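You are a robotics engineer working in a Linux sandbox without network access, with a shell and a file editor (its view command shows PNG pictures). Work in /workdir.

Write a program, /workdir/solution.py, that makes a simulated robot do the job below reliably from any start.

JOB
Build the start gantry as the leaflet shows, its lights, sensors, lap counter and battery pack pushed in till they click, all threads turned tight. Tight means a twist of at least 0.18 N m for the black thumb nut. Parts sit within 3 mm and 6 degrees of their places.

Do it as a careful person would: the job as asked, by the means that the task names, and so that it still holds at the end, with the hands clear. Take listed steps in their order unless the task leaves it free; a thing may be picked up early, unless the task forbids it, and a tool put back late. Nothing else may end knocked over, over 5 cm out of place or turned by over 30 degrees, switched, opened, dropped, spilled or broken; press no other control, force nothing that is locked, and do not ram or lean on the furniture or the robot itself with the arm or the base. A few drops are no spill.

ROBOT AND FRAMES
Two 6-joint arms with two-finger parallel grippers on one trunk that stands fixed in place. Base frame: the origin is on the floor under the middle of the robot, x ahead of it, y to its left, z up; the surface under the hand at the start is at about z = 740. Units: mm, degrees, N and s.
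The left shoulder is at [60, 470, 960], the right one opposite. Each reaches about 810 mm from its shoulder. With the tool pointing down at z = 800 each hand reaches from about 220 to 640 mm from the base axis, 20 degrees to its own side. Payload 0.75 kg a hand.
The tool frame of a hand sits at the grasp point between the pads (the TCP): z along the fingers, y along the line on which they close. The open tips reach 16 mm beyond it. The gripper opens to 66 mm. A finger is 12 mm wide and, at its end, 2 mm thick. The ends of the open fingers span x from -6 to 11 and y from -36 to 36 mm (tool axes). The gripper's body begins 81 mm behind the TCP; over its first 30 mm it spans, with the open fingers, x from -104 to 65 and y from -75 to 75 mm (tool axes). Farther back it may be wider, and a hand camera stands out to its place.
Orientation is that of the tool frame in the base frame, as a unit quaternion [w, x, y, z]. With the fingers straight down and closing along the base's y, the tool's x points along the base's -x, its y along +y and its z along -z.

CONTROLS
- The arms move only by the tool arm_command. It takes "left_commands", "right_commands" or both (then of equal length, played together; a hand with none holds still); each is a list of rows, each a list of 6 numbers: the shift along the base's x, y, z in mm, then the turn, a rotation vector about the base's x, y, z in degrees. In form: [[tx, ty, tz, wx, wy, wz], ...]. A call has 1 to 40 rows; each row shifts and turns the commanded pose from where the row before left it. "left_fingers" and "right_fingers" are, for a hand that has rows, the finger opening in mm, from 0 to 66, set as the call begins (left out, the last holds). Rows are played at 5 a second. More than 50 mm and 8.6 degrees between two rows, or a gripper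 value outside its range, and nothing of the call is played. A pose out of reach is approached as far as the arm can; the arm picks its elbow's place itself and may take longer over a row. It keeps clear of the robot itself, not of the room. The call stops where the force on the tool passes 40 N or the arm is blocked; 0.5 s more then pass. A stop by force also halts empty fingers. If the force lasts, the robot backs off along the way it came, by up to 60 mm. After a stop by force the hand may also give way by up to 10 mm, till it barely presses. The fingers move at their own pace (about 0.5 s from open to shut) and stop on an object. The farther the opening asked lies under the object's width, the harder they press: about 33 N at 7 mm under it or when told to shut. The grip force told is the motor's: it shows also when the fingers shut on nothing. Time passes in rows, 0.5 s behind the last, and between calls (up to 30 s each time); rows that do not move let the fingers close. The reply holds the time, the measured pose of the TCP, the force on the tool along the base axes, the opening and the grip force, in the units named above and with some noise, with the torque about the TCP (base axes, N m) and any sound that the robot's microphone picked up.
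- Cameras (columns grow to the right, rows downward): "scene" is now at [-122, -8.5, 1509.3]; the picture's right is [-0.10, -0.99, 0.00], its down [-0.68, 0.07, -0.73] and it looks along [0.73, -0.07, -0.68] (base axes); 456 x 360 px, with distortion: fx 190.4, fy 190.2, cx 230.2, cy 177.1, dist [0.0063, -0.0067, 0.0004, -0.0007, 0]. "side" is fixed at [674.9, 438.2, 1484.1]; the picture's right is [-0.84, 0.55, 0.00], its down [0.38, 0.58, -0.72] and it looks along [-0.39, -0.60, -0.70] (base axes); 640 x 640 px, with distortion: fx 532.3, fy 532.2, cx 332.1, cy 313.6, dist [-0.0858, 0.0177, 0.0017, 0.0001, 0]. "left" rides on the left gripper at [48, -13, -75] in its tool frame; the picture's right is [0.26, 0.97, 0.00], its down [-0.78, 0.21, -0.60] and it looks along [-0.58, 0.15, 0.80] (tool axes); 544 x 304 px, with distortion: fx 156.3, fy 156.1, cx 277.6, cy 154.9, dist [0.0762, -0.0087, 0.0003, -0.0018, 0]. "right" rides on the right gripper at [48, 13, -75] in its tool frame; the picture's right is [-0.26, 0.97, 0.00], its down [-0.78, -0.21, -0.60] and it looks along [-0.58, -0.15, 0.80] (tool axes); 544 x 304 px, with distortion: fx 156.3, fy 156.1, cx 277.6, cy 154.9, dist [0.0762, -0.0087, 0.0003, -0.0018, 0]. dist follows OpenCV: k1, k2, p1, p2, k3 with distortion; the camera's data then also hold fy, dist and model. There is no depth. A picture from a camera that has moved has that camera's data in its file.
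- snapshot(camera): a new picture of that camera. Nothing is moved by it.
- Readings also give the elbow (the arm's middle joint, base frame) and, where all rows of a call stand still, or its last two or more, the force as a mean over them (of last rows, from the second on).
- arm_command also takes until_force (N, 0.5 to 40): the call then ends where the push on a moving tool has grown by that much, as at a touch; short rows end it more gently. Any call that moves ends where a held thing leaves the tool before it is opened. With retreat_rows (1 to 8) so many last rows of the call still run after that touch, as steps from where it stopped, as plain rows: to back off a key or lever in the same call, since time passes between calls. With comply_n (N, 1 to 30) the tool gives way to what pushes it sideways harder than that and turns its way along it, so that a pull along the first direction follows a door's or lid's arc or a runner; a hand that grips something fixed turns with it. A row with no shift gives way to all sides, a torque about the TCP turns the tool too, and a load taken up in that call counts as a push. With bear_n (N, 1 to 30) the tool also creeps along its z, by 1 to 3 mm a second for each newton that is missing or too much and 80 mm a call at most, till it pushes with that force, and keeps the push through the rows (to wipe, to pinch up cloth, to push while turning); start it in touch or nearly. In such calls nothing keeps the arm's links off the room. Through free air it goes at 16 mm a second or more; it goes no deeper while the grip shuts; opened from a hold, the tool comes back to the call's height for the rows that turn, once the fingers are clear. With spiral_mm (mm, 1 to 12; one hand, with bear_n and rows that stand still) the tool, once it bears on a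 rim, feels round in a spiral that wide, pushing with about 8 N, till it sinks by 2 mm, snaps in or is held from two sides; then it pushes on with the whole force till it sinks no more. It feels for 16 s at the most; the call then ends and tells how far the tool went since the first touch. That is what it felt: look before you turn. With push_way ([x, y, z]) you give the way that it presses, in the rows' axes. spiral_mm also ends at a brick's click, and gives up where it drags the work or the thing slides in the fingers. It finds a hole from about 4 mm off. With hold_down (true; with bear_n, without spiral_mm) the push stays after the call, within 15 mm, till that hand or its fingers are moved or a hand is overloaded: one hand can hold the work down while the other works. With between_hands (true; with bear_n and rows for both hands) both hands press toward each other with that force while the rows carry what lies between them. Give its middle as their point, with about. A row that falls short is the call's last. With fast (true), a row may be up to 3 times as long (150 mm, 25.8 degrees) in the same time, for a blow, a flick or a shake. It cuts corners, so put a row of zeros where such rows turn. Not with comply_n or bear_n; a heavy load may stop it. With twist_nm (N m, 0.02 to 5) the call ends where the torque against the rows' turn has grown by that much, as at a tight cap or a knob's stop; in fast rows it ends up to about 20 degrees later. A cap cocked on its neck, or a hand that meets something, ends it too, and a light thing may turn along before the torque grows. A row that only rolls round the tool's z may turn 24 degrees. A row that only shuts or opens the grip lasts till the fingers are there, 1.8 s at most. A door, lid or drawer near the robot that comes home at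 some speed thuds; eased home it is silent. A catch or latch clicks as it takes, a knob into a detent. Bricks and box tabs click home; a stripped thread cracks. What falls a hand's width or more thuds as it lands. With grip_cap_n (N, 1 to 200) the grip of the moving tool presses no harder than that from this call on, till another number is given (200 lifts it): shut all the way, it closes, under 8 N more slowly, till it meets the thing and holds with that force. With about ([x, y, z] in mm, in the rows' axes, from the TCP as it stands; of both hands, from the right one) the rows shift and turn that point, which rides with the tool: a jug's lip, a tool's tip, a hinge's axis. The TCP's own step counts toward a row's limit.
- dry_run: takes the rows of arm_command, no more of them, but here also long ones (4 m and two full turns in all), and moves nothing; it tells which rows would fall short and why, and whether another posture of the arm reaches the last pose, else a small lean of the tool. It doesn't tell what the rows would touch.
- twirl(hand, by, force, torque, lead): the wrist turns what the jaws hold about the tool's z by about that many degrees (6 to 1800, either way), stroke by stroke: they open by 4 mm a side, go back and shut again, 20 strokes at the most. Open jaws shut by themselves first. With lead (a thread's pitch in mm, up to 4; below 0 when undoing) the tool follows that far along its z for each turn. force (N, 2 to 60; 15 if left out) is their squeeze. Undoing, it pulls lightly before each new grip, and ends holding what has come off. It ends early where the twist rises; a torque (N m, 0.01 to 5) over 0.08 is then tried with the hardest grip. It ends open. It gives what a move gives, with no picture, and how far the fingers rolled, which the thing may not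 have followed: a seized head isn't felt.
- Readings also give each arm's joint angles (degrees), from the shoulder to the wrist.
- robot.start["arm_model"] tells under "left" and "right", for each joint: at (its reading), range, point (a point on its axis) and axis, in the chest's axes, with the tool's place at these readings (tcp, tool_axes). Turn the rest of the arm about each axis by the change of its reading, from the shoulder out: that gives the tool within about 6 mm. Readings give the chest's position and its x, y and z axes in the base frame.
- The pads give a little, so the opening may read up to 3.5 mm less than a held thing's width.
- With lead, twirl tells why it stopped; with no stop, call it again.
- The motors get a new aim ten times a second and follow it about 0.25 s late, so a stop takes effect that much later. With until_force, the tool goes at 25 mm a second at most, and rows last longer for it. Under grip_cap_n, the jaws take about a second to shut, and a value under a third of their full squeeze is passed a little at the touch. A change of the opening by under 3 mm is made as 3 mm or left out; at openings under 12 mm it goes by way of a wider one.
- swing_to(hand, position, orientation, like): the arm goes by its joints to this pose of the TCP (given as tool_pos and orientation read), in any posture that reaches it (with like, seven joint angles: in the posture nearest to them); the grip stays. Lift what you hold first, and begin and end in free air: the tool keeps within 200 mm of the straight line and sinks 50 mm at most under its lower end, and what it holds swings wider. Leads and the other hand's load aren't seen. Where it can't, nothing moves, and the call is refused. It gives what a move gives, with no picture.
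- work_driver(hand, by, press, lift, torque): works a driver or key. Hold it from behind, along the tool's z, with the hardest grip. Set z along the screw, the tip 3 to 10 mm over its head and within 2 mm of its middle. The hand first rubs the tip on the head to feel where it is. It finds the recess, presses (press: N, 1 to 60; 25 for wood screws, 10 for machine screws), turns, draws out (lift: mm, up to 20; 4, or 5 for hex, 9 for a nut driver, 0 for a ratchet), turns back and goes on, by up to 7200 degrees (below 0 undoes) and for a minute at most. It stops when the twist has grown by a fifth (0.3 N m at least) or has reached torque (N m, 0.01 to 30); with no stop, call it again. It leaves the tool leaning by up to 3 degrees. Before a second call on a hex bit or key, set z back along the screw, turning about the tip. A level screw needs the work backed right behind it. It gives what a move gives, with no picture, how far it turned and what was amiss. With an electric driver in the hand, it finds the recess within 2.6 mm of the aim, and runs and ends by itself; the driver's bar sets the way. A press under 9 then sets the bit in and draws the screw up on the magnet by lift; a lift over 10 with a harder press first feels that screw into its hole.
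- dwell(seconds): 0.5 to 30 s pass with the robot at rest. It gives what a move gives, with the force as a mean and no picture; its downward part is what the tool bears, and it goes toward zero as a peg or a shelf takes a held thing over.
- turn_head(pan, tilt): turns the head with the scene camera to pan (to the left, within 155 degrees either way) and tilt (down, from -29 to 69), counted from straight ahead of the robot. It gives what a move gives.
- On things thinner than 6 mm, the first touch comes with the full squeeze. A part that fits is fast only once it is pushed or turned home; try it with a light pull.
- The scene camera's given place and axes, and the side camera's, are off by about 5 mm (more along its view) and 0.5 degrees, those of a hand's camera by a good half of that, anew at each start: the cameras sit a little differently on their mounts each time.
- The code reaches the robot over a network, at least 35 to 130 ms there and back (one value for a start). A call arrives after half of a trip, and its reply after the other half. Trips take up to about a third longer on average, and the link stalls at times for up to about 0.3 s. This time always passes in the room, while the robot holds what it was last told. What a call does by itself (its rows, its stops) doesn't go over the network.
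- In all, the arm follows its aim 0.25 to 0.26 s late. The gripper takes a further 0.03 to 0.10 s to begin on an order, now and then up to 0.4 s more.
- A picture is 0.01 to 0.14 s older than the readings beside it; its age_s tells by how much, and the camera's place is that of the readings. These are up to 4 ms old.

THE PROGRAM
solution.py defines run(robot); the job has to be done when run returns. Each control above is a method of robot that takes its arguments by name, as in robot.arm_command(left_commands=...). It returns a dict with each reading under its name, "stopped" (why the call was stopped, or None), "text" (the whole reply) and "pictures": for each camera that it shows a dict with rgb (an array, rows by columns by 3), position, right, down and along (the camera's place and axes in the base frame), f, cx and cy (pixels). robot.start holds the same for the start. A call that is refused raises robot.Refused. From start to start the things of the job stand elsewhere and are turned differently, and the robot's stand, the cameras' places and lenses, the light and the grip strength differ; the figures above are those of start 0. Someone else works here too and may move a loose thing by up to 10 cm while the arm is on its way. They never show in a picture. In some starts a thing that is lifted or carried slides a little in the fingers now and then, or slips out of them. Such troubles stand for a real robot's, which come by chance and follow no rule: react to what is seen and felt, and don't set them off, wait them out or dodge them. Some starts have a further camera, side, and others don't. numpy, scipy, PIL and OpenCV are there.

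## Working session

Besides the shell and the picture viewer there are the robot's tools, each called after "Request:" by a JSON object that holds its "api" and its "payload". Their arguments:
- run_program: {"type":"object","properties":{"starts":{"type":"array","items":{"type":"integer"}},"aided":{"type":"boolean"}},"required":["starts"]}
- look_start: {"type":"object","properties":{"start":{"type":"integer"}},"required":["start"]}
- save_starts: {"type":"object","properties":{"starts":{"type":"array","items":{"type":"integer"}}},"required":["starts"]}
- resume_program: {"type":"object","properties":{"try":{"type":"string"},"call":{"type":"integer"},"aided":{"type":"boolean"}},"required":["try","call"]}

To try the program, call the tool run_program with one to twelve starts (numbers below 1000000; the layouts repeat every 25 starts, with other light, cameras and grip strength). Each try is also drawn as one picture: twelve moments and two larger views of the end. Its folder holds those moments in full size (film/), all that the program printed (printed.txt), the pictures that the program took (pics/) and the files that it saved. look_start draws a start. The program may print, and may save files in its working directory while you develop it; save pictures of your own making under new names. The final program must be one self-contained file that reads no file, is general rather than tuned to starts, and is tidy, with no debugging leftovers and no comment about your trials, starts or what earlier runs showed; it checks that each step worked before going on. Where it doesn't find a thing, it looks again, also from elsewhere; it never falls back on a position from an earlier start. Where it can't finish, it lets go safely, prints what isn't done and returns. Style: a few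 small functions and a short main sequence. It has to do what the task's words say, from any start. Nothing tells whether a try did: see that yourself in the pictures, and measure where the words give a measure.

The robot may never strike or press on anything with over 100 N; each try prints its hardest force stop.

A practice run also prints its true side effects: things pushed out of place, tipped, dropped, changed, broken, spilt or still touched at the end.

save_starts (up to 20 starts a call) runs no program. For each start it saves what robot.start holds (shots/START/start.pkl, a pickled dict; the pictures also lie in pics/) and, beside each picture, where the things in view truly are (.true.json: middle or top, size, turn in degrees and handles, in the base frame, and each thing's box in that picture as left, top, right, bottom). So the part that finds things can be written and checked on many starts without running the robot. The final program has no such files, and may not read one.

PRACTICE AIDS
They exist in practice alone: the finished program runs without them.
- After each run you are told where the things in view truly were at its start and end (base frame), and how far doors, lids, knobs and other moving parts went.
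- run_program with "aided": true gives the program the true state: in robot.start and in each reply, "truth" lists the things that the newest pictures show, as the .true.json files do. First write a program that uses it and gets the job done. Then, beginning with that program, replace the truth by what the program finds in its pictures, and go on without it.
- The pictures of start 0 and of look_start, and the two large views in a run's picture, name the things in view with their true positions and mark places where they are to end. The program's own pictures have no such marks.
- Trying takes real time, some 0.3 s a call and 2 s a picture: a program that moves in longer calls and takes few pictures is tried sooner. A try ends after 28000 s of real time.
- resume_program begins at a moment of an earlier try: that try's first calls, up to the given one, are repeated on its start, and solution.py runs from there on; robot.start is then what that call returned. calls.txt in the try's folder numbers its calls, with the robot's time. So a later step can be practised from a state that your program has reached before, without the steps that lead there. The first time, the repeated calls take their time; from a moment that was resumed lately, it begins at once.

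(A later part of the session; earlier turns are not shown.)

```bash
cd /workdir; sed -n 130,400p v/truth.txt | cut -c1-110 | grep -v "thumb nut\|gantry post" ; cat > up.py <<'E'
import sys,cv2
def up(src,dst,box=None,k=3):
    im=cv2.imread(src)
    if box: im=im[box[1]:box[3],box[0]:box[2]]
    cv2.imwrite(dst,cv2.resize(im,None,fx=k,fy=k,interpolation=cv2.INTER_CUBIC))
if __name__=='__main__':
    a=sys.argv
    up(a[1],a[2],[int(x) for x in a[4].split(',')] if len(a)>4 else None,float(a[3]))
E
python3 up.py shots/0/pics/000_side.png v/a.png 3 100,200,460,540; python3 up.py shots/0/pics/000_right.png v/b.png 3;  python3 up.py shots/0/pics/000_scene.png v/c.png 6 140,110,380,270
```

```text
   leaflet              [674.0, -274.0, 873.0] [420.0, 193.0, 265.0] -92.0 0 [740.0, 1005.0] 
   red start light      [471.0, -447.0, 752.0] [24.0, 24.0, 44.0] -122.0 94 [734.0, 770.0] 
   start line base      [485.0, -65.0, 753.0] [350.0, 110.0, 26.0] -90.0 0 [740.0, 766.0] 
   yellow start light   [419.0, -441.0, 752.0] [24.0, 24.0, 44.0] 141.0 94 [736.0, 767.0] 
-- 9 ['left', 'right', 'scene', 'side']
   battery pack         [475.0, -327.0, 751.0] [26.0, 18.0, 48.0] -33.0 87 [740.0, 762.0] 
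   gantry beam          [299.0, -25.0, 748.0] [332.0, 32.0, 16.0] 107.0 0 [740.0, 756.0] 
   green start light    [353.0, -478.0, 752.0] [24.0, 24.0, 44.0] -83.0 94 [736.0, 767.0] 
   lane sensor          [329.0, -240.0, 750.0] [20.0, 20.0, 38.0] -177.0 90 [740.0, 760.0] 
   lane sensor          [455.0, -399.0, 754.0] [20.0, 20.0, 38.0] -41.0 90 [744.0, 764.0] 
   lap counter          [243.0, -265.0, 749.0] [54.0, 18.0, 46.0] 91.0 90 [740.0, 758.0] 
   leaflet              [622.0, -338.0, 873.0] [420.0, 193.0, 265.0] -90.0 0 [740.0, 1005.0] 
   red start light      [373.0, -445.0, 752.0] [24.0, 24.0, 44.0] -178.0 94 [736.0, 767.0] 
   start line base      [435.0, -65.0, 753.0] [350.0, 110.0, 26.0] -90.0 0 [740.0, 766.0] 
   yellow start light   [297.0, -446.0, 752.0] [24.0, 24.0, 44.0] 178.0 94 [736.0, 767.0] 
-- 10 ['left', 'right', 'scene', 'side']
   battery pack         [476.0, -482.0, 749.0] [26.0, 18.0, 48.0] 93.0 90 [740.0, 757.0] 
   gantry beam          [267.0, -69.0, 748.0] [332.0, 32.0, 16.0] -78.0 0 [740.0, 756.0] 
   green start light    [243.0, -315.0, 752.0] [24.0, 24.0, 44.0] -160.0 94 [736.0, 767.0] 
   lane sensor          [399.0, -449.0, 750.0] [20.0, 20.0, 38.0] 64.0 90 [740.0, 760.0] 
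   lane sensor          [483.0, -405.0, 750.0] [20.0, 20.0, 38.0] -21.0 90 [740.0, 760.0] 
   lap counter          [481.0, -331.0, 751.0] [54.0, 18.0, 46.0] 151.0 90 [740.0, 762.0] 
   leaflet              [626.0, -285.0, 873.0] [420.0, 193.0, 265.0] -90.0 0 [740.0, 1005.0] 
   red start light      [270.0, -449.0, 752.0] [24.0, 24.0, 44.0] 163.0 94 [736.0, 767.0] 
   start line base      [435.0, -65.0, 753.0] [350.0, 110.0, 26.0] -90.0 0 [740.0, 766.0] 
   yellow start light   [350.0, -485.0, 752.0] [24.0, 24.0, 44.0] -165.0 94 [736.0, 767.0] 
-- 11 ['left', 'right', 'scene', 'side']
   battery pack         [426.0, -515.0, 749.0] [26.0, 18.0, 48.0] -39.0 90 [740.0, 757.0] 
   gantry beam          [291.0, -157.0, 748.0] [332.0, 32.0, 16.0] -108.0 0 [740.0, 756.0] 
   green start light    [344.0, -519.0, 752.0] [24.0, 24.0, 44.0] -54.0 94 [736.0, 767.0] 
   lane sensor          [496.0, -432.0, 750.0] [20.0, 20.0, 38.0] 74.0 90 [740.0, 760.0] 
   lane sensor          [572.0, -78.0, 750.0] [20.0, 20.0, 38.0] -91.0 90 [740.0, 760.0] 
   lap counter          [485.0, -334.0, 751.0] [54.0, 18.0, 46.0] -165.0 90 [740.0, 762.0] 
   leaflet              [637.0, -334.0, 873.0] [420.0, 193.0, 265.0] -89.0 0 [740.0, 1005.0] 
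   red start light      [316.0, -471.0, 752.0] [24.0, 24.0, 44.0] 72.0 94 [736.0, 767.0] 
   start line base      [435.0, -115.0, 753.0] [350.0, 110.0, 26.0] -90.0 0 [740.0, 766.0] 
   yellow start light   [255.0, -381.0, 752.0] [24.0, 24.0, 44.0] 80.0 94 [736.0, 767.0] 
-- 12 ['left', 'right', 'scene', 'side']
   battery pack         [486.0, -309.0, 749.0] [26.0, 18.0, 48.0] 33.0 90 [740.0, 757.0] 
   gantry beam          [319.0, -95.0, 748.0] [332.0, 32.0, 16.0] -99.0 0 [740.0, 756.0] 
   green start light    [277.0, -308.0, 752.0] [24.0, 24.0, 44.0] 73.0 94 [736.0, 767.0] 
   lane sensor          [291.0, 107.0, 750.0] [20.0, 20.0, 38.0] 164.0 90 [740.0, 760.0] 
   lane sensor          [385.0, -489.0, 750.0] [20.0, 20.0, 38.0] -137.0 90 [740.0, 760.0] 
   lap counter          [405.0, -336.0, 766.0] [54.0, 18.0, 46.0] -90.0 24 [741.0, 790.0] 
   leaflet              [626.0, -285.0, 873.0] [420.0, 193.0, 265.0] -90.0 0 [740.0, 1005.0] 
   red start light      [269.0, -411.0, 752.0] [24.0, 24.0, 44.0] 157.0 94 [736.0, 767.0] 
   start line base      [435.0, -65.0, 753.0] [350.0, 110.0, 26.0] -90.0 0 [740.0, 766.0] 
   yellow start light   [439.0, -479.0, 752.0] [24.0, 24.0, 44.0] 87.0 94 [736.0, 767.0] 
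-- 13 ['left', 'right', 'scene', 'side']
   battery pack         [262.0, -224.0, 749.0] [26.0, 18.0, 48.0] -4.0 90 [740.0, 757.0] 
   gantry beam          [268.0, -1.0, 748.0] [332.0, 32.0, 16.0] 93.0 0 [740.0, 756.0] 
   green start light    [409.0, -292.0, 766.0] [24.0, 24.0, 44.0] -106.0 32 [740.0, 793.0] 
   lane sensor          [481.0, -376.0, 750.0] [20.0, 20.0, 38.0] 32.0 90 [740.0, 760.0] 
   lane sensor          [496.0, -297.0, 750.0] [20.0, 20.0, 38.0] 29.0 90 [740.0, 760.0] 
   lap counter          [249.0, -418.0, 749.0] [54.0, 18.0, 46.0] 84.0 90 [740.0, 758.0] 
   leaflet              [632.0, -293.0, 873.0] [420.0, 193.0, 265.0] -91.0 0 [740.0, 1005.0] 
   red start light      [464.0, -449.0, 752.0] [24.0, 24.0, 44.0] -17.0 94 [736.0, 767.0] 
   start line base      [435.0, -65.0, 753.0] [350.0, 110.0, 26.0] -90.0 0 [740.0, 766.0] 
   yellow start light   [388.0, -449.0, 752.0] [24.0, 24.0, 44.0] -33.0 94 [736.0, 767.0] 
-- 14 ['left', 'right', 'scene', 'side']
   battery pack         [424.0, -478.0, 749.0] [26.0, 18.0, 48.0] 7.0 90 [740.0, 757.0] 
   gantry beam          [342.0, -20.0, 748.0] [332.0, 32.0, 16.0] -96.0 0 [740.0, 756.0] 
   green start light    [309.0, -328.0, 752.0] [24.0, 24.0, 44.0] 118.0 94 [736.0, 767.0] 
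   lane sensor          [319.0, -412.0, 750.0] [20.0, 20.0, 38.0] -20.0 90 [740.0, 760.0] 
   lane sensor          [492.0, -473.0, 750.0] [20.0, 20.0, 38.0] 142.0 90 [740.0, 760.0] 
   lap counter          [296.0, -256.0, 749.0] [54.0, 18.0, 46.0] -170.0 90 [740.0, 758.0] 
   leaflet              [668.0, -272.0, 873.0] [420.0, 193.0, 265.0] -90.0 0 [740.0, 1005.0] 
   red start light      [464.0, -263.0, 752.0] [24.0, 24.0, 44.0] 93.0 94 [734.0, 770.0] 
   start line base      [485.0, -65.0, 753.0] [350.0, 110.0, 26.0] -90.0 0 [740.0, 766.0] 
   yellow start light   [522.0, -321.0, 752.0] [24.0, 24.0, 44.0] 1.0 94 [736.0, 767.0] 
-- 15 ['left', 'right', 'scene', 'side']
   battery pack         [244.0, -288.0, 749.0] [26.0, 18.0, 48.0] -50.0 90 [740.0, 757.0] 
   gantry beam          [309.0, -46.0, 748.0] [332.0, 32.0, 16.0] -88.0 0 [740.0, 756.0] 
   green start light    [491.0, -451.0, 752.0] [24.0, 24.0, 44.0] -104.0 94 [736.0, 767.0] 
   lane sensor          [250.0, 20.0, 750.0] [20.0, 20.0, 38.0] -107.0 90 [740.0, 760.0] 
   lane sensor          [426.0, -541.0, 750.0] [20.0, 20.0, 38.0] -151.0 90 [740.0, 760.0] 
   lap counter          [469.0, -375.0, 752.0] [54.0, 18.0, 46.0] 137.0 93 [740.0, 764.0] 
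   leaflet              [632.0, -289.0, 873.0] [420.0, 193.0, 265.0] -90.0 0 [740.0, 1005.0] 
   red start light      [379.0, -433.0, 752.0] [24.0, 24.0, 44.0] -118.0 94 [734.0, 770.0] 
   start line base      [435.0, -65.0, 753.0] [350.0, 110.0, 26.0] -90.0 0 [740.0, 766.0] 
   yellow start light   [402.0, -488.0, 752.0] [24.0, 24.0, 44.0] 2.0 94 [736.0, 767.0] 
-- 16 ['left', 'right', 'scene', 'side']
   battery pack         [492.0, -380.0, 749.0] [26.0, 18.0, 48.0] 169.0 90 [740.0, 757.0] 
   gantry beam          [328.0, 33.0, 748.0] [332.0, 32.0, 16.0] -96.0 0 [740.0, 756.0] 
   green start light    [375.0, -369.0, 773.0] [24.0, 24.0, 44.0] -125.0 0 [751.0, 794.0] 
   lane sensor          [255.0, -151.0, 750.0] [20.0, 20.0, 38.0] 17.0 90 [740.0, 760.0] 
   lane sensor          [266.0, -270.0, 750.0] [20.0, 20.0, 38.0] 48.0 90 [740.0, 760.0] 
   lap counter          [469.0, -284.0, 752.0] [54.0, 18.0, 46.0] -158.0 88 [740.0, 764.0] 
   leaflet              [626.0, -285.0, 873.0] [420.0, 193.0, 265.0] -90.0 0 [740.0, 1005.0] 
   red start light      [426.0, -450.0, 752.0] [24.0, 24.0, 44.0] -35.0 94 [736.0, 767.0] 
   start line base      [435.0, -65.0, 753.0] [350.0, 110.0, 26.0] -90.0 0 [740.0, 766.0] 
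   yellow start light   [444.0, -356.0, 756.0] [24.0, 24.0, 44.0] -41.0 94 [740.0, 771.0] 
-- 17 ['left', 'right', 'scene', 'side']
   battery pack         [481.0, -270.0, 749.0] [26.0, 18.0, 48.0] -133.0 90 [740.0, 757.0] 
   gantry beam          [294.0, -25.0, 748.0] [332.0, 32.0, 16.0] 86.0 0 [740.0, 756.0] 
   green start light    [232.0, -405.0, 752.0] [24.0, 24.0, 44.0] 152.0 94 [734.0, 770.0] 
   lane sensor          [254.0, -466.0, 750.0] [20.0, 20.0, 38.0] -13.0 90 [740.0, 760.0] 
   lane sensor          [385.0, -505.0, 750.0] [20.0, 20.0, 38.0] 89.0 90 [740.0, 760.0] 
   lap counter          [251.0, -308.0, 749.0] [54.0, 18.0, 46.0] -91.0 90 [740.0, 758.0] 
   leaflet              [635.0, -307.0, 873.0] [420.0, 193.0, 265.0] -89.0 0 [740.0, 1005.0] 
   red start light      [502.0, -355.0, 752.0] [24.0, 24.0, 44.0] 165.0 94 [736.0, 767.0] 
   start line base      [435.0, -65.0, 753.0] [350.0, 110.0, 26.0] -90.0 0 [740.0, 766.0] 
   yellow start light   [310.0, -234.0, 752.0] [24.0, 24.0, 44.0] -92.0 94 [736.0, 767.0] 
-- 18 ['left', 'right', 'scene', 'side']
   battery pack         [267.0, -202.0, 749.0] [26.0, 18.0, 48.0] 129.0 90 [740.0, 757.0] 
   gantry beam          [343.0, -59.0, 748.0] [332.0, 32.0, 16.0] -90.0 0 [740.0, 756.0] 
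   green start light    [373.0, -429.0, 752.0] [24.0, 24.0, 44.0] -119.0 94 [736.0, 767.0] 
   lane sensor          [249.0, -452.0, 750.0] [20.0, 20.0, 38.0] -110.0 90 [740.0, 760.0] 
   lane sensor          [455.0, -441.0, 750.0] [20.0, 20.0, 38.0] 107.0 90 [740.0, 760.0] 
   lap counter          [481.0, -333.0, 751.0] [54.0, 18.0, 46.0] -49.0 87 [739.0, 763.0] 
   leaflet              [629.0, -255.0, 873.0] [420.0, 193.0, 265.0] -90.0 0 [740.0, 1005.0] 
   red start light      [281.0, -326.0, 752.0] [24.0, 24.0, 44.0] 175.0 94 [736.0, 767.0] 
   start line base      [435.0, -65.0, 753.0] [350.0, 110.0, 26.0] -90.0 0 [740.0, 766.0] 
   yellow start light   [402.0, -481.0, 752.0] [24.0, 24.0, 44.0] -94.0 94 [736.0, 767.0] 
-- 19 ['left', 'right', 'scene', 'side']
   battery pack         [350.0, -238.0, 749.0] [26.0, 18.0, 48.0] 103.0 90 [740.0, 757.0] 
   gantry beam          [433.0, -27.0, 748.0] [332.0, 32.0, 16.0] 91.0 0 [740.0, 756.0] 
   green start light    [474.0, -426.0, 752.0] [24.0, 24.0, 44.0] -69.0 94 [736.0, 767.0] 
   lane sensor          [332.0, -35.0, 750.0] [20.0, 20.0, 38.0] 174.0 90 [740.0, 760.0] 
   lane sensor          [343.0, -79.0, 750.0] [20.0, 20.0, 38.0] 19.0 90 [740.0, 760.0] 
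   lap counter          [432.0, -491.0, 749.0] [54.0, 18.0, 46.0] -96.0 90 [740.0, 758.0] 
   leaflet              [732.0, -294.0, 873.0] [420.0, 193.0, 265.0] -90.0 0 [740.0, 1005.0] 
   red start light      [589.0, -419.0, 752.0] [24.0, 24.0, 44.0] -110.0 94 [734.0, 770.0] 
   start line base      [535.0, -65.0, 753.0] [350.0, 110.0, 26.0] -90.0 0 [740.0, 766.0] 
   yellow start light   [538.0, -261.0, 752.0] [24.0, 24.0, 44.0] 75.0 94 [734.0, 770.0] 
-- 20 ['left', 'right', 'scene', 'side']
   battery pack         [536.0, -406.0, 749.0] [26.0, 18.0, 48.0] -39.0 90 [740.0, 757.0] 
   gantry beam          [327.0, -112.0, 748.0] [332.0, 32.0, 16.0] -78.0 0 [740.0, 756.0] 
   green start light    [534.0, -357.0, 752.0] [24.0, 24.0, 44.0] -89.0 94 [736.0, 767.0] 
   lane sensor          [389.0, -513.0, 750.0] [20.0, 20.0, 38.0] -95.0 90 [740.0, 760.0] 
   lane sensor          [461.0, -436.0, 754.0] [20.0, 20.0, 38.0] 102.0 90 [744.0, 764.0] 
   lap counter          [308.0, -361.0, 749.0] [54.0, 18.0, 46.0] 69.0 90 [740.0, 758.0] 
   leaflet              [685.0, -328.0, 873.0] [420.0, 193.0, 265.0] -90.0 0 [740.0, 1005.0] 
   red start light      [506.0, -499.0, 752.0] [24.0, 24.0, 44.0] -77.0 94 [734.0, 770.0] 
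   start line base      [485.0, -115.0, 753.0] [350.0, 110.0, 26.0] -90.0 0 [740.0, 766.0] 
   yellow start light   [460.0, -307.0, 752.0] [24.0, 24.0, 44.0] 115.0 94 [734.0, 770.0] 
-- 21 ['left', 'right', 'scene', 'side']
   battery pack         [250.0, -405.0, 749.0] [26.0, 18.0, 48.0] 171.0 90 [740.0, 757.0] 
   gantry beam          [288.0, 60.0, 748.0] [332.0, 32.0, 16.0] -82.0 0 [740.0, 756.0] 
   green start light    [329.0, -464.0, 752.0] [24.0, 24.0, 44.0] -1.0 94 [736.0, 767.0] 
   lane sensor          [459.0, -392.0, 750.0] [20.0, 20.0, 38.0] -60.0 90 [740.0, 760.0] 
   lane sensor          [502.0, -326.0, 750.0] [20.0, 20.0, 38.0] 160.0 90 [738.0, 762.0] 
   lap counter          [421.0, -424.0, 752.0] [54.0, 18.0, 46.0] 103.0 89 [740.0, 763.0] 
   leaflet              [607.0, -238.0, 873.0] [420.0, 193.0, 265.0] -90.0 0 [740.0, 1005.0] 
   red start light      [362.0, -439.0, 752.0] [24.0, 24.0, 44.0] -78.0 94 [736.0, 767.0] 
   start line base      [435.0, -65.0, 753.0] [350.0, 110.0, 26.0] -90.0 0 [740.0, 766.0] 
   yellow start light   [242.0, -269.0, 752.0] [24.0, 24.0, 44.0] 5.0 94 [736.0, 767.0] 
-- 22 ['left', 'right', 'scene', 'side']
   battery pack         [298.0, -431.0, 749.0] [26.0, 18.0, 48.0] -148.0 90 [740.0, 757.0] 
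   gantry beam          [382.0, -98.0, 748.0] [332.0, 32.0, 16.0] -94.0 0 [740.0, 756.0] 
   green start light    [298.0, -17.0, 752.0] [24.0, 24.0, 44.0] 142.0 94 [736.0, 767.0] 
   lane sensor          [308.0, -298.0, 750.0] [20.0, 20.0, 38.0] -98.0 90 [740.0, 760.0] 
   lane sensor          [460.0, -319.0, 754.0] [20.0, 20.0, 38.0] -160.0 90 [744.0, 764.0] 
   lap counter          [388.0, -524.0, 749.0] [54.0, 18.0, 46.0] -147.0 90 [740.0, 758.0] 
   leaflet              [662.0, -315.0, 873.0] [420.0, 193.0, 265.0] -91.0 0 [740.0, 1005.0] 
   red start light      [493.0, -493.0, 752.0] [24.0, 24.0, 44.0] 48.0 94 [736.0, 767.0] 
   start line base      [485.0, -115.0, 753.0] [350.0, 110.0, 26.0] -90.0 0 [740.0, 766.0] 
   yellow start light   [504.0, -444.0, 756.0] [24.0, 24.0, 44.0] -31.0 111 [735.0, 776.0] 
-- 23 ['left', 'right', 'scene', 'side']
   battery pack         [301.0, -473.0, 749.0] [26.0, 18.0, 48.0] -96.0 90 [740.0, 757.0] 
   gantry beam          [303.0, 152.0, 748.0] [332.0, 32.0, 16.0] 97.0 0 [740.0, 756.0] 
   green start light    [255.0, -310.0, 752.0] [24.0, 24.0, 44.0] -102.0 94 [734.0, 770.0] 
   lane sensor          [300.0, -221.0, 750.0] [20.0, 20.0, 38.0] -172.0 90 [740.0, 760.0] 
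   lane sensor          [469.0, -468.0, 750.0] [20.0, 20.0, 38.0] -68.0 90 [740.0, 760.0] 
   lap counter          [467.0, -308.0, 752.0] [54.0, 18.0, 46.0] 73.0 95 [740.0, 764.0] 
   leaflet              [631.0, -268.0, 873.0] [420.0, 193.0, 265.0] -89.0 0 [740.0, 1005.0] 
   red start light      [360.0, -482.0, 752.0] [24.0, 24.0, 44.0] -28.0 94 [736.0, 767.0] 
   start line base      [435.0, -65.0, 753.0] [350.0, 110.0, 26.0] -90.0 0 [740.0, 766.0] 
   yellow start light   [492.0, -380.0, 752.0] [24.0, 24.0, 44.0] 150.0 94 [736.0, 767.0] 
-- 24 ['left', 'right', 'scene', 'side']
   battery pack         [467.0, -346.0, 751.0] [26.0, 18.0, 48.0] 48.0 95 [740.0, 763.0] 
   gantry beam          [320.0, -34.0, 748.0] [332.0, 32.0, 16.0] -100.0 0 [740.0, 756.0] 
   green start light    [238.0, -151.0, 752.0] [24.0, 24.0, 44.0] 163.0 94 [737.0, 768.0] 
   lane sensor          [335.0, -470.0, 750.0] [20.0, 20.0, 38.0] -74.0 90 [740.0, 760.0] 
   lane sensor          [451.0, -447.0, 750.0] [20.0, 20.0, 38.0] -41.0 90 [740.0, 760.0] 
   lap counter          [455.0, -271.0, 753.0] [54.0, 18.0, 46.0] -47.0 90 [744.0, 762.0] 
   leaflet              [619.0, -233.0, 873.0] [420.0, 193.0, 265.0] -92.0 0 [740.0, 1005.0] 
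   red start light      [419.0, -374.0, 756.0] [24.0, 24.0, 44.0] 68.0 94 [740.0, 771.0] 
   start line base      [435.0, -65.0, 753.0] [350.0, 110.0, 26.0] -90.0 0 [740.0, 766.0] 
   yellow start light   [407.0, -321.0, 765.0] [24.0, 24.0, 44.0] -152.0 21 [740.0, 790.0] 
```

View /workdir/v/a.png

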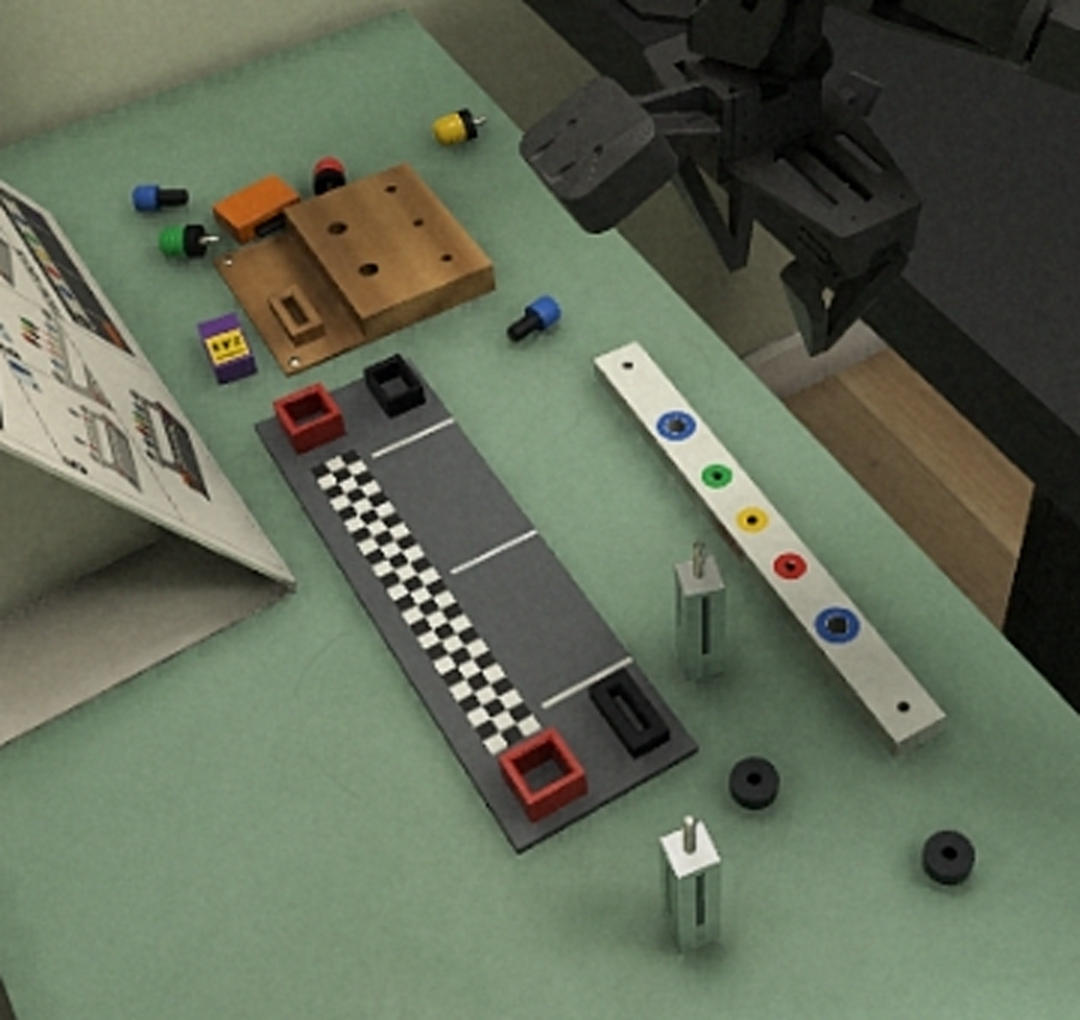

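View /workdir/v/b.png

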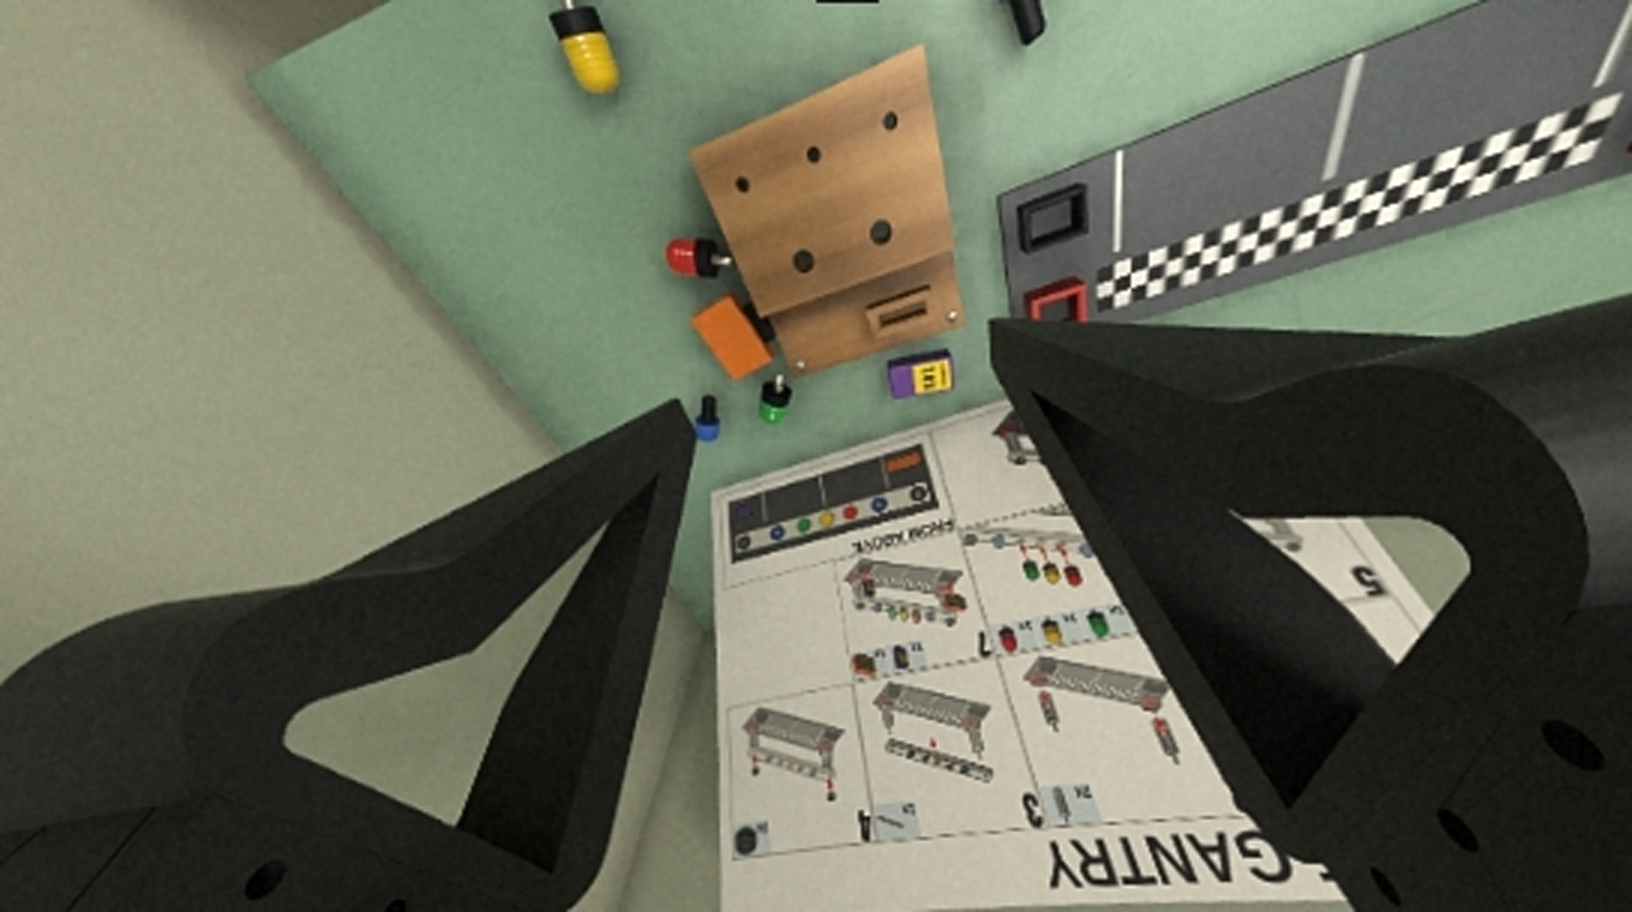

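View /workdir/v/c.png

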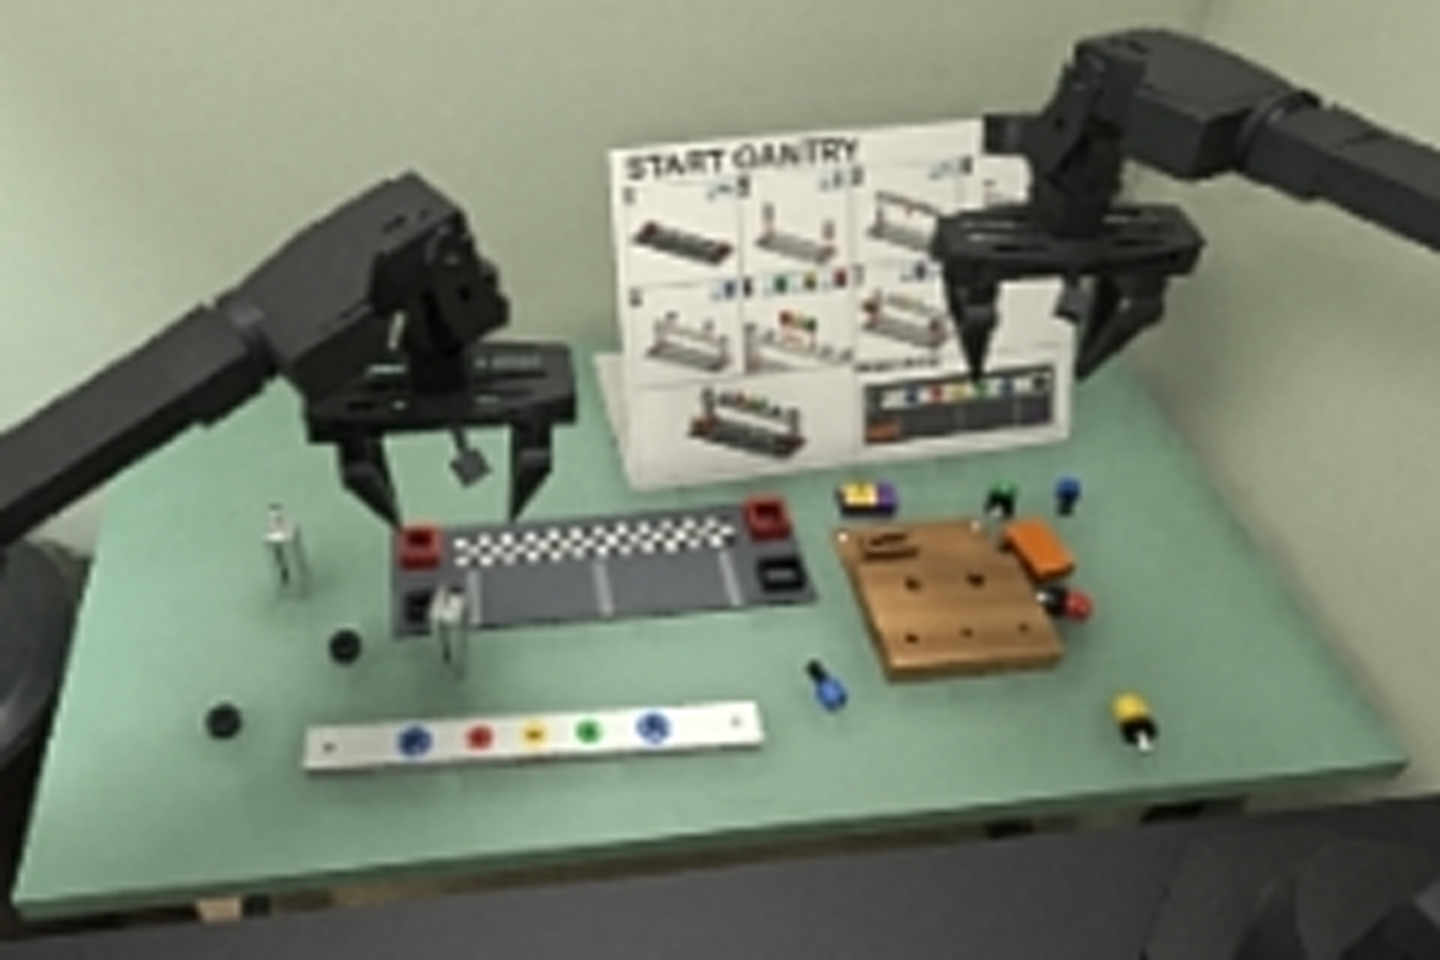

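```bash
cd /workdir; python3 -c "
import cv2,numpy as np,json
for n,rg in enumerate([range(0,9),range(9,18),range(16,25)]):
    ims=[]
    for s in rg:
        im=cv2.imread(f'shots/{s}/pics/000_side.png')
        im=cv2.resize(im,(640,640))
        cv2.putText(im,str(s),(5,25),0,0.9,(0,255,255),2)
        ims.append(im)
    cv2.imwrite(f'v/side{n}.png',np.vstack([np.hstack(ims[i*3:i*3+3]) for i in range(3)]))
import pickle
for s in range(25):
    d=pickle.load(open(f'shots/{s}/start.pkl','rb'))
    print(s,d['left_tool_pos'],d['right_tool_pos'],d['head pan, tilt'],d['chest position'],{c:(p['rgb'].shape[:2],p['f'],np.round(p['position']).tolist()) for c,p in d['pictures'].items() if c in('scene','side')},d['pictures']['left']['f'],d['pictures']['left']['rgb'].shape,d['pictures']['left']['dist'])
"
```

```text
0 [352.2, 6.2, 989.3] [410.4, -379.4, 1015.7] [-5.7, 43.1] [0.1, 0.0, 959.9] {'scene': ((360, 456), 190.4, [-122.0, -8.0, 1509.0]), 'side': ((640, 640), 532.3, [675.0, 438.0, 1484.0])} 156.3 (304, 544, 3) [ 0.0762 -0.0087  0.0003 -0.0018  0.    ]
1 [347.8, 56.0, 1003.2] [390.0, -362.4, 1052.2] [-8.6, 47.8] [0.1, -0.2, 960.0] {'scene': ((360, 456), 231.0, [-126.0, -12.0, 1502.0]), 'side': ((640, 640), 800.0, [-557.0, 1136.0, 1743.0])} 156.3 (304, 544, 3) [ 0.0762 -0.0087  0.0003 -0.0018  0.    ]
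2 [349.2, 49.3, 1033.9] [379.8, -444.8, 986.4] [-14.3, 62.6] [0.1, -0.1, 960.1] {'scene': ((360, 456), 243.0, [-144.0, -16.0, 1483.0]), 'side': ((640, 640), 586.9, [-227.0, 422.0, 1419.0])} 156.3 (304, 544, 3) [ 0.0762 -0.0087  0.0003 -0.0018  0.    ]
3 [340.7, 90.3, 1028.8] [395.0, -275.9, 1012.6] [-10.3, 51.9] [-0.2, -0.1, 959.8] {'scene': ((360, 456), 187.1, [-131.0, -14.0, 1497.0]), 'side': ((640, 640), 568.5, [679.0, 583.0, 1476.0])} 156.3 (304, 544, 3) [ 0.0762 -0.0087  0.0003 -0.0018  0.    ]
4 [348.1, 48.5, 974.0] [441.8, -380.1, 1032.1] [-18.4, 54.5] [-0.0, -0.0, 959.9] {'scene': ((360, 456), 191.8, [-136.0, -24.0, 1493.0]), 'side': ((640, 640), 578.4, [-289.0, 422.0, 1468.0])} 156.3 (304, 544, 3) [ 0.0762 -0.0087  0.0003 -0.0018  0.    ]
5 [287.0, -12.4, 946.6] [383.1, -366.7, 1034.5] [-4.8, 60.7] [-0.2, -0.1, 960.0] {'scene': ((360, 456), 234.9, [-140.0, -6.0, 1486.0]), 'side': ((640, 640), 800.0, [-426.0, 753.0, 2077.0])} 156.3 (304, 544, 3) [ 0.0762 -0.0087  0.0003 -0.0018  0.    ]
6 [279.7, 72.4, 1059.7] [341.4, -240.9, 1053.8] [-4.6, 63.0] [0.1, 0.0, 960.0] {'scene': ((360, 456), 205.3, [-142.0, -5.0, 1483.0]), 'side': ((640, 640), 591.8, [566.0, 405.0, 1576.0])} 156.3 (304, 544, 3) [ 0.0762 -0.0087  0.0003 -0.0018  0.    ]
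7 [287.0, -16.3, 970.8] [416.9, -418.7, 1049.9] [-7.5, 47.3] [-0.3, 0.0, 959.9] {'scene': ((360, 456), 196.1, [-126.0, -11.0, 1503.0]), 'side': ((640, 640), 800.0, [-380.0, 909.0, 2077.0])} 156.3 (304, 544, 3) [ 0.0762 -0.0087  0.0003 -0.0018  0.    ]
8 [283.5, 53.8, 1051.6] [425.5, -387.3, 988.9] [-24.4, 56.7] [0.0, -0.1, 960.0] {'scene': ((360, 456), 185.2, [-140.0, -30.0, 1489.0]), 'side': ((640, 640), 635.4, [428.0, 549.0, 1462.0])} 156.3 (304, 544, 3) [ 0.0762 -0.0087  0.0003 -0.0018  0.    ]
9 [350.3, 33.6, 981.7] [327.3, -259.4, 1070.1] [-17.4, 67.0] [-0.1, 0.1, 959.8] {'scene': ((360, 456), 186.4, [-150.0, -18.0, 1479.0]), 'side': ((640, 640), 544.8, [625.0, 384.0, 1619.0])} 156.3 (304, 544, 3) [ 0.0762 -0.0087  0.0003 -0.0018  0.    ]
10 [286.7, 0.4, 946.6] [391.9, -405.7, 1037.0] [-16.9, 49.5] [-0.2, -0.0, 960.1] {'scene': ((360, 456), 209.8, [-131.0, -23.0, 1500.0]), 'side': ((640, 640), 800.0, [-503.0, 996.0, 1847.0])} 156.3 (304, 544, 3) [ 0.0762 -0.0087  0.0003 -0.0018  0.    ]
11 [286.8, -16.1, 946.3] [362.4, -447.7, 1020.5] [-16.3, 50.7] [0.0, -0.1, 960.1] {'scene': ((360, 456), 185.6, [-132.0, -22.0, 1498.0]), 'side': ((640, 640), 604.0, [619.0, 462.0, 1472.0])} 156.3 (304, 544, 3) [ 0.0762 -0.0087  0.0003 -0.0018  0.    ]
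12 [286.8, -11.6, 946.5] [372.0, -380.2, 1011.9] [-7.7, 63.9] [0.0, -0.0, 959.9] {'scene': ((360, 456), 187.5, [-144.0, -9.0, 1482.0]), 'side': ((640, 640), 800.0, [-543.0, 724.0, 2102.0])} 156.3 (304, 544, 3) [ 0.0762 -0.0087  0.0003 -0.0018  0.    ]
13 [349.5, 37.7, 980.4] [348.3, -294.2, 994.2] [-2.5, 56.0] [-0.1, 0.0, 960.1] {'scene': ((360, 456), 185.2, [-134.0, -3.0, 1492.0]), 'side': ((640, 640), 800.0, [610.0, 748.0, 1797.0])} 156.3 (304, 544, 3) [ 0.0762 -0.0087  0.0003 -0.0018  0.    ]
14 [351.0, 30.1, 1006.8] [423.7, -358.9, 1048.7] [-2.2, 47.2] [-0.0, 0.1, 960.1] {'scene': ((360, 456), 227.5, [-125.0, -3.0, 1503.0]), 'side': ((640, 640), 560.5, [-219.0, 432.0, 1376.0])} 156.3 (304, 544, 3) [ 0.0762 -0.0087  0.0003 -0.0018  0.    ]
15 [285.9, 34.3, 1067.8] [393.9, -252.3, 998.9] [-22.9, 53.7] [0.1, -0.1, 959.8] {'scene': ((360, 456), 218.1, [-137.0, -30.0, 1493.0]), 'side': ((640, 640), 633.1, [509.0, 431.0, 1533.0])} 156.3 (304, 544, 3) [ 0.0762 -0.0087  0.0003 -0.0018  0.    ]
16 [351.7, 18.0, 986.1] [423.6, -381.0, 998.5] [-12.2, 58.9] [-0.0, 0.2, 960.2] {'scene': ((360, 456), 241.4, [-139.0, -15.0, 1488.0]), 'side': ((640, 640), 800.0, [-426.0, 792.0, 2073.0])} 156.3 (304, 544, 3) [ 0.0762 -0.0087  0.0003 -0.0018  0.    ]
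17 [286.5, -19.9, 979.1] [364.5, -458.4, 995.9] [-6.3, 48.6] [-0.1, 0.1, 960.1] {'scene': ((360, 456), 185.6, [-127.0, -9.0, 1501.0]), 'side': ((640, 640), 604.0, [538.0, 590.0, 1428.0])} 156.3 (304, 544, 3) [ 0.0762 -0.0087  0.0003 -0.0018  0.    ]
18 [287.4, 22.8, 1037.9] [382.8, -351.7, 981.0] [-4.8, 60.4] [0.1, 0.1, 960.1] {'scene': ((360, 456), 218.4, [-139.0, -6.0, 1486.0]), 'side': ((640, 640), 618.5, [366.0, 655.0, 1372.0])} 156.3 (304, 544, 3) [ 0.0762 -0.0087  0.0003 -0.0018  0.    ]
19 [335.1, 109.7, 974.1] [347.0, -231.2, 1050.8] [-1.9, 46.8] [-0.0, 0.1, 960.0] {'scene': ((360, 456), 240.4, [-125.0, -3.0, 1504.0]), 'side': ((640, 640), 800.0, [-418.0, 959.0, 1940.0])} 156.3 (304, 544, 3) [ 0.0762 -0.0087  0.0003 -0.0018  0.    ]
20 [348.3, 53.2, 997.1] [336.9, -247.0, 1060.8] [-0.9, 55.1] [0.1, 0.0, 960.2] {'scene': ((360, 456), 193.3, [-133.0, -1.0, 1493.0]), 'side': ((640, 640), 800.0, [-512.0, 908.0, 1952.0])} 156.3 (304, 544, 3) [ 0.0762 -0.0087  0.0003 -0.0018  0.    ]
21 [286.8, 27.7, 1038.3] [402.6, -331.4, 1066.0] [3.2, 62.5] [-0.0, 0.1, 960.0] {'scene': ((360, 456), 181.5, [-142.0, 4.0, 1484.0]), 'side': ((640, 640), 592.1, [422.0, 644.0, 1451.0])} 156.3 (304, 544, 3) [ 0.0762 -0.0087  0.0003 -0.0018  0.    ]
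22 [336.8, 105.5, 984.6] [369.8, -191.2, 972.8] [-6.2, 46.7] [-0.1, -0.2, 960.0] {'scene': ((360, 456), 188.4, [-125.0, -9.0, 1504.0]), 'side': ((640, 640), 644.1, [561.0, 561.0, 1386.0])} 156.3 (304, 544, 3) [ 0.0762 -0.0087  0.0003 -0.0018  0.    ]
23 [285.1, 43.3, 1057.7] [387.7, -326.8, 1017.8] [-5.9, 56.4] [0.2, 0.1, 960.1] {'scene': ((360, 456), 183.2, [-135.0, -7.0, 1491.0]), 'side': ((640, 640), 800.0, [569.0, 1066.0, 2085.0])} 156.3 (304, 544, 3) [ 0.0762 -0.0087  0.0003 -0.0018  0.    ]
24 [350.8, 31.2, 1026.1] [352.2, -223.9, 1039.2] [-13.4, 52.2] [0.0, 0.2, 959.9] {'scene': ((360, 456), 222.5, [-132.0, -18.0, 1496.0]), 'side': ((640, 640), 647.1, [-263.0, 483.0, 1344.0])} 156.3 (304, 544, 3) [ 0.0762 -0.0087  0.0003 -0.0018  0.    ]
```

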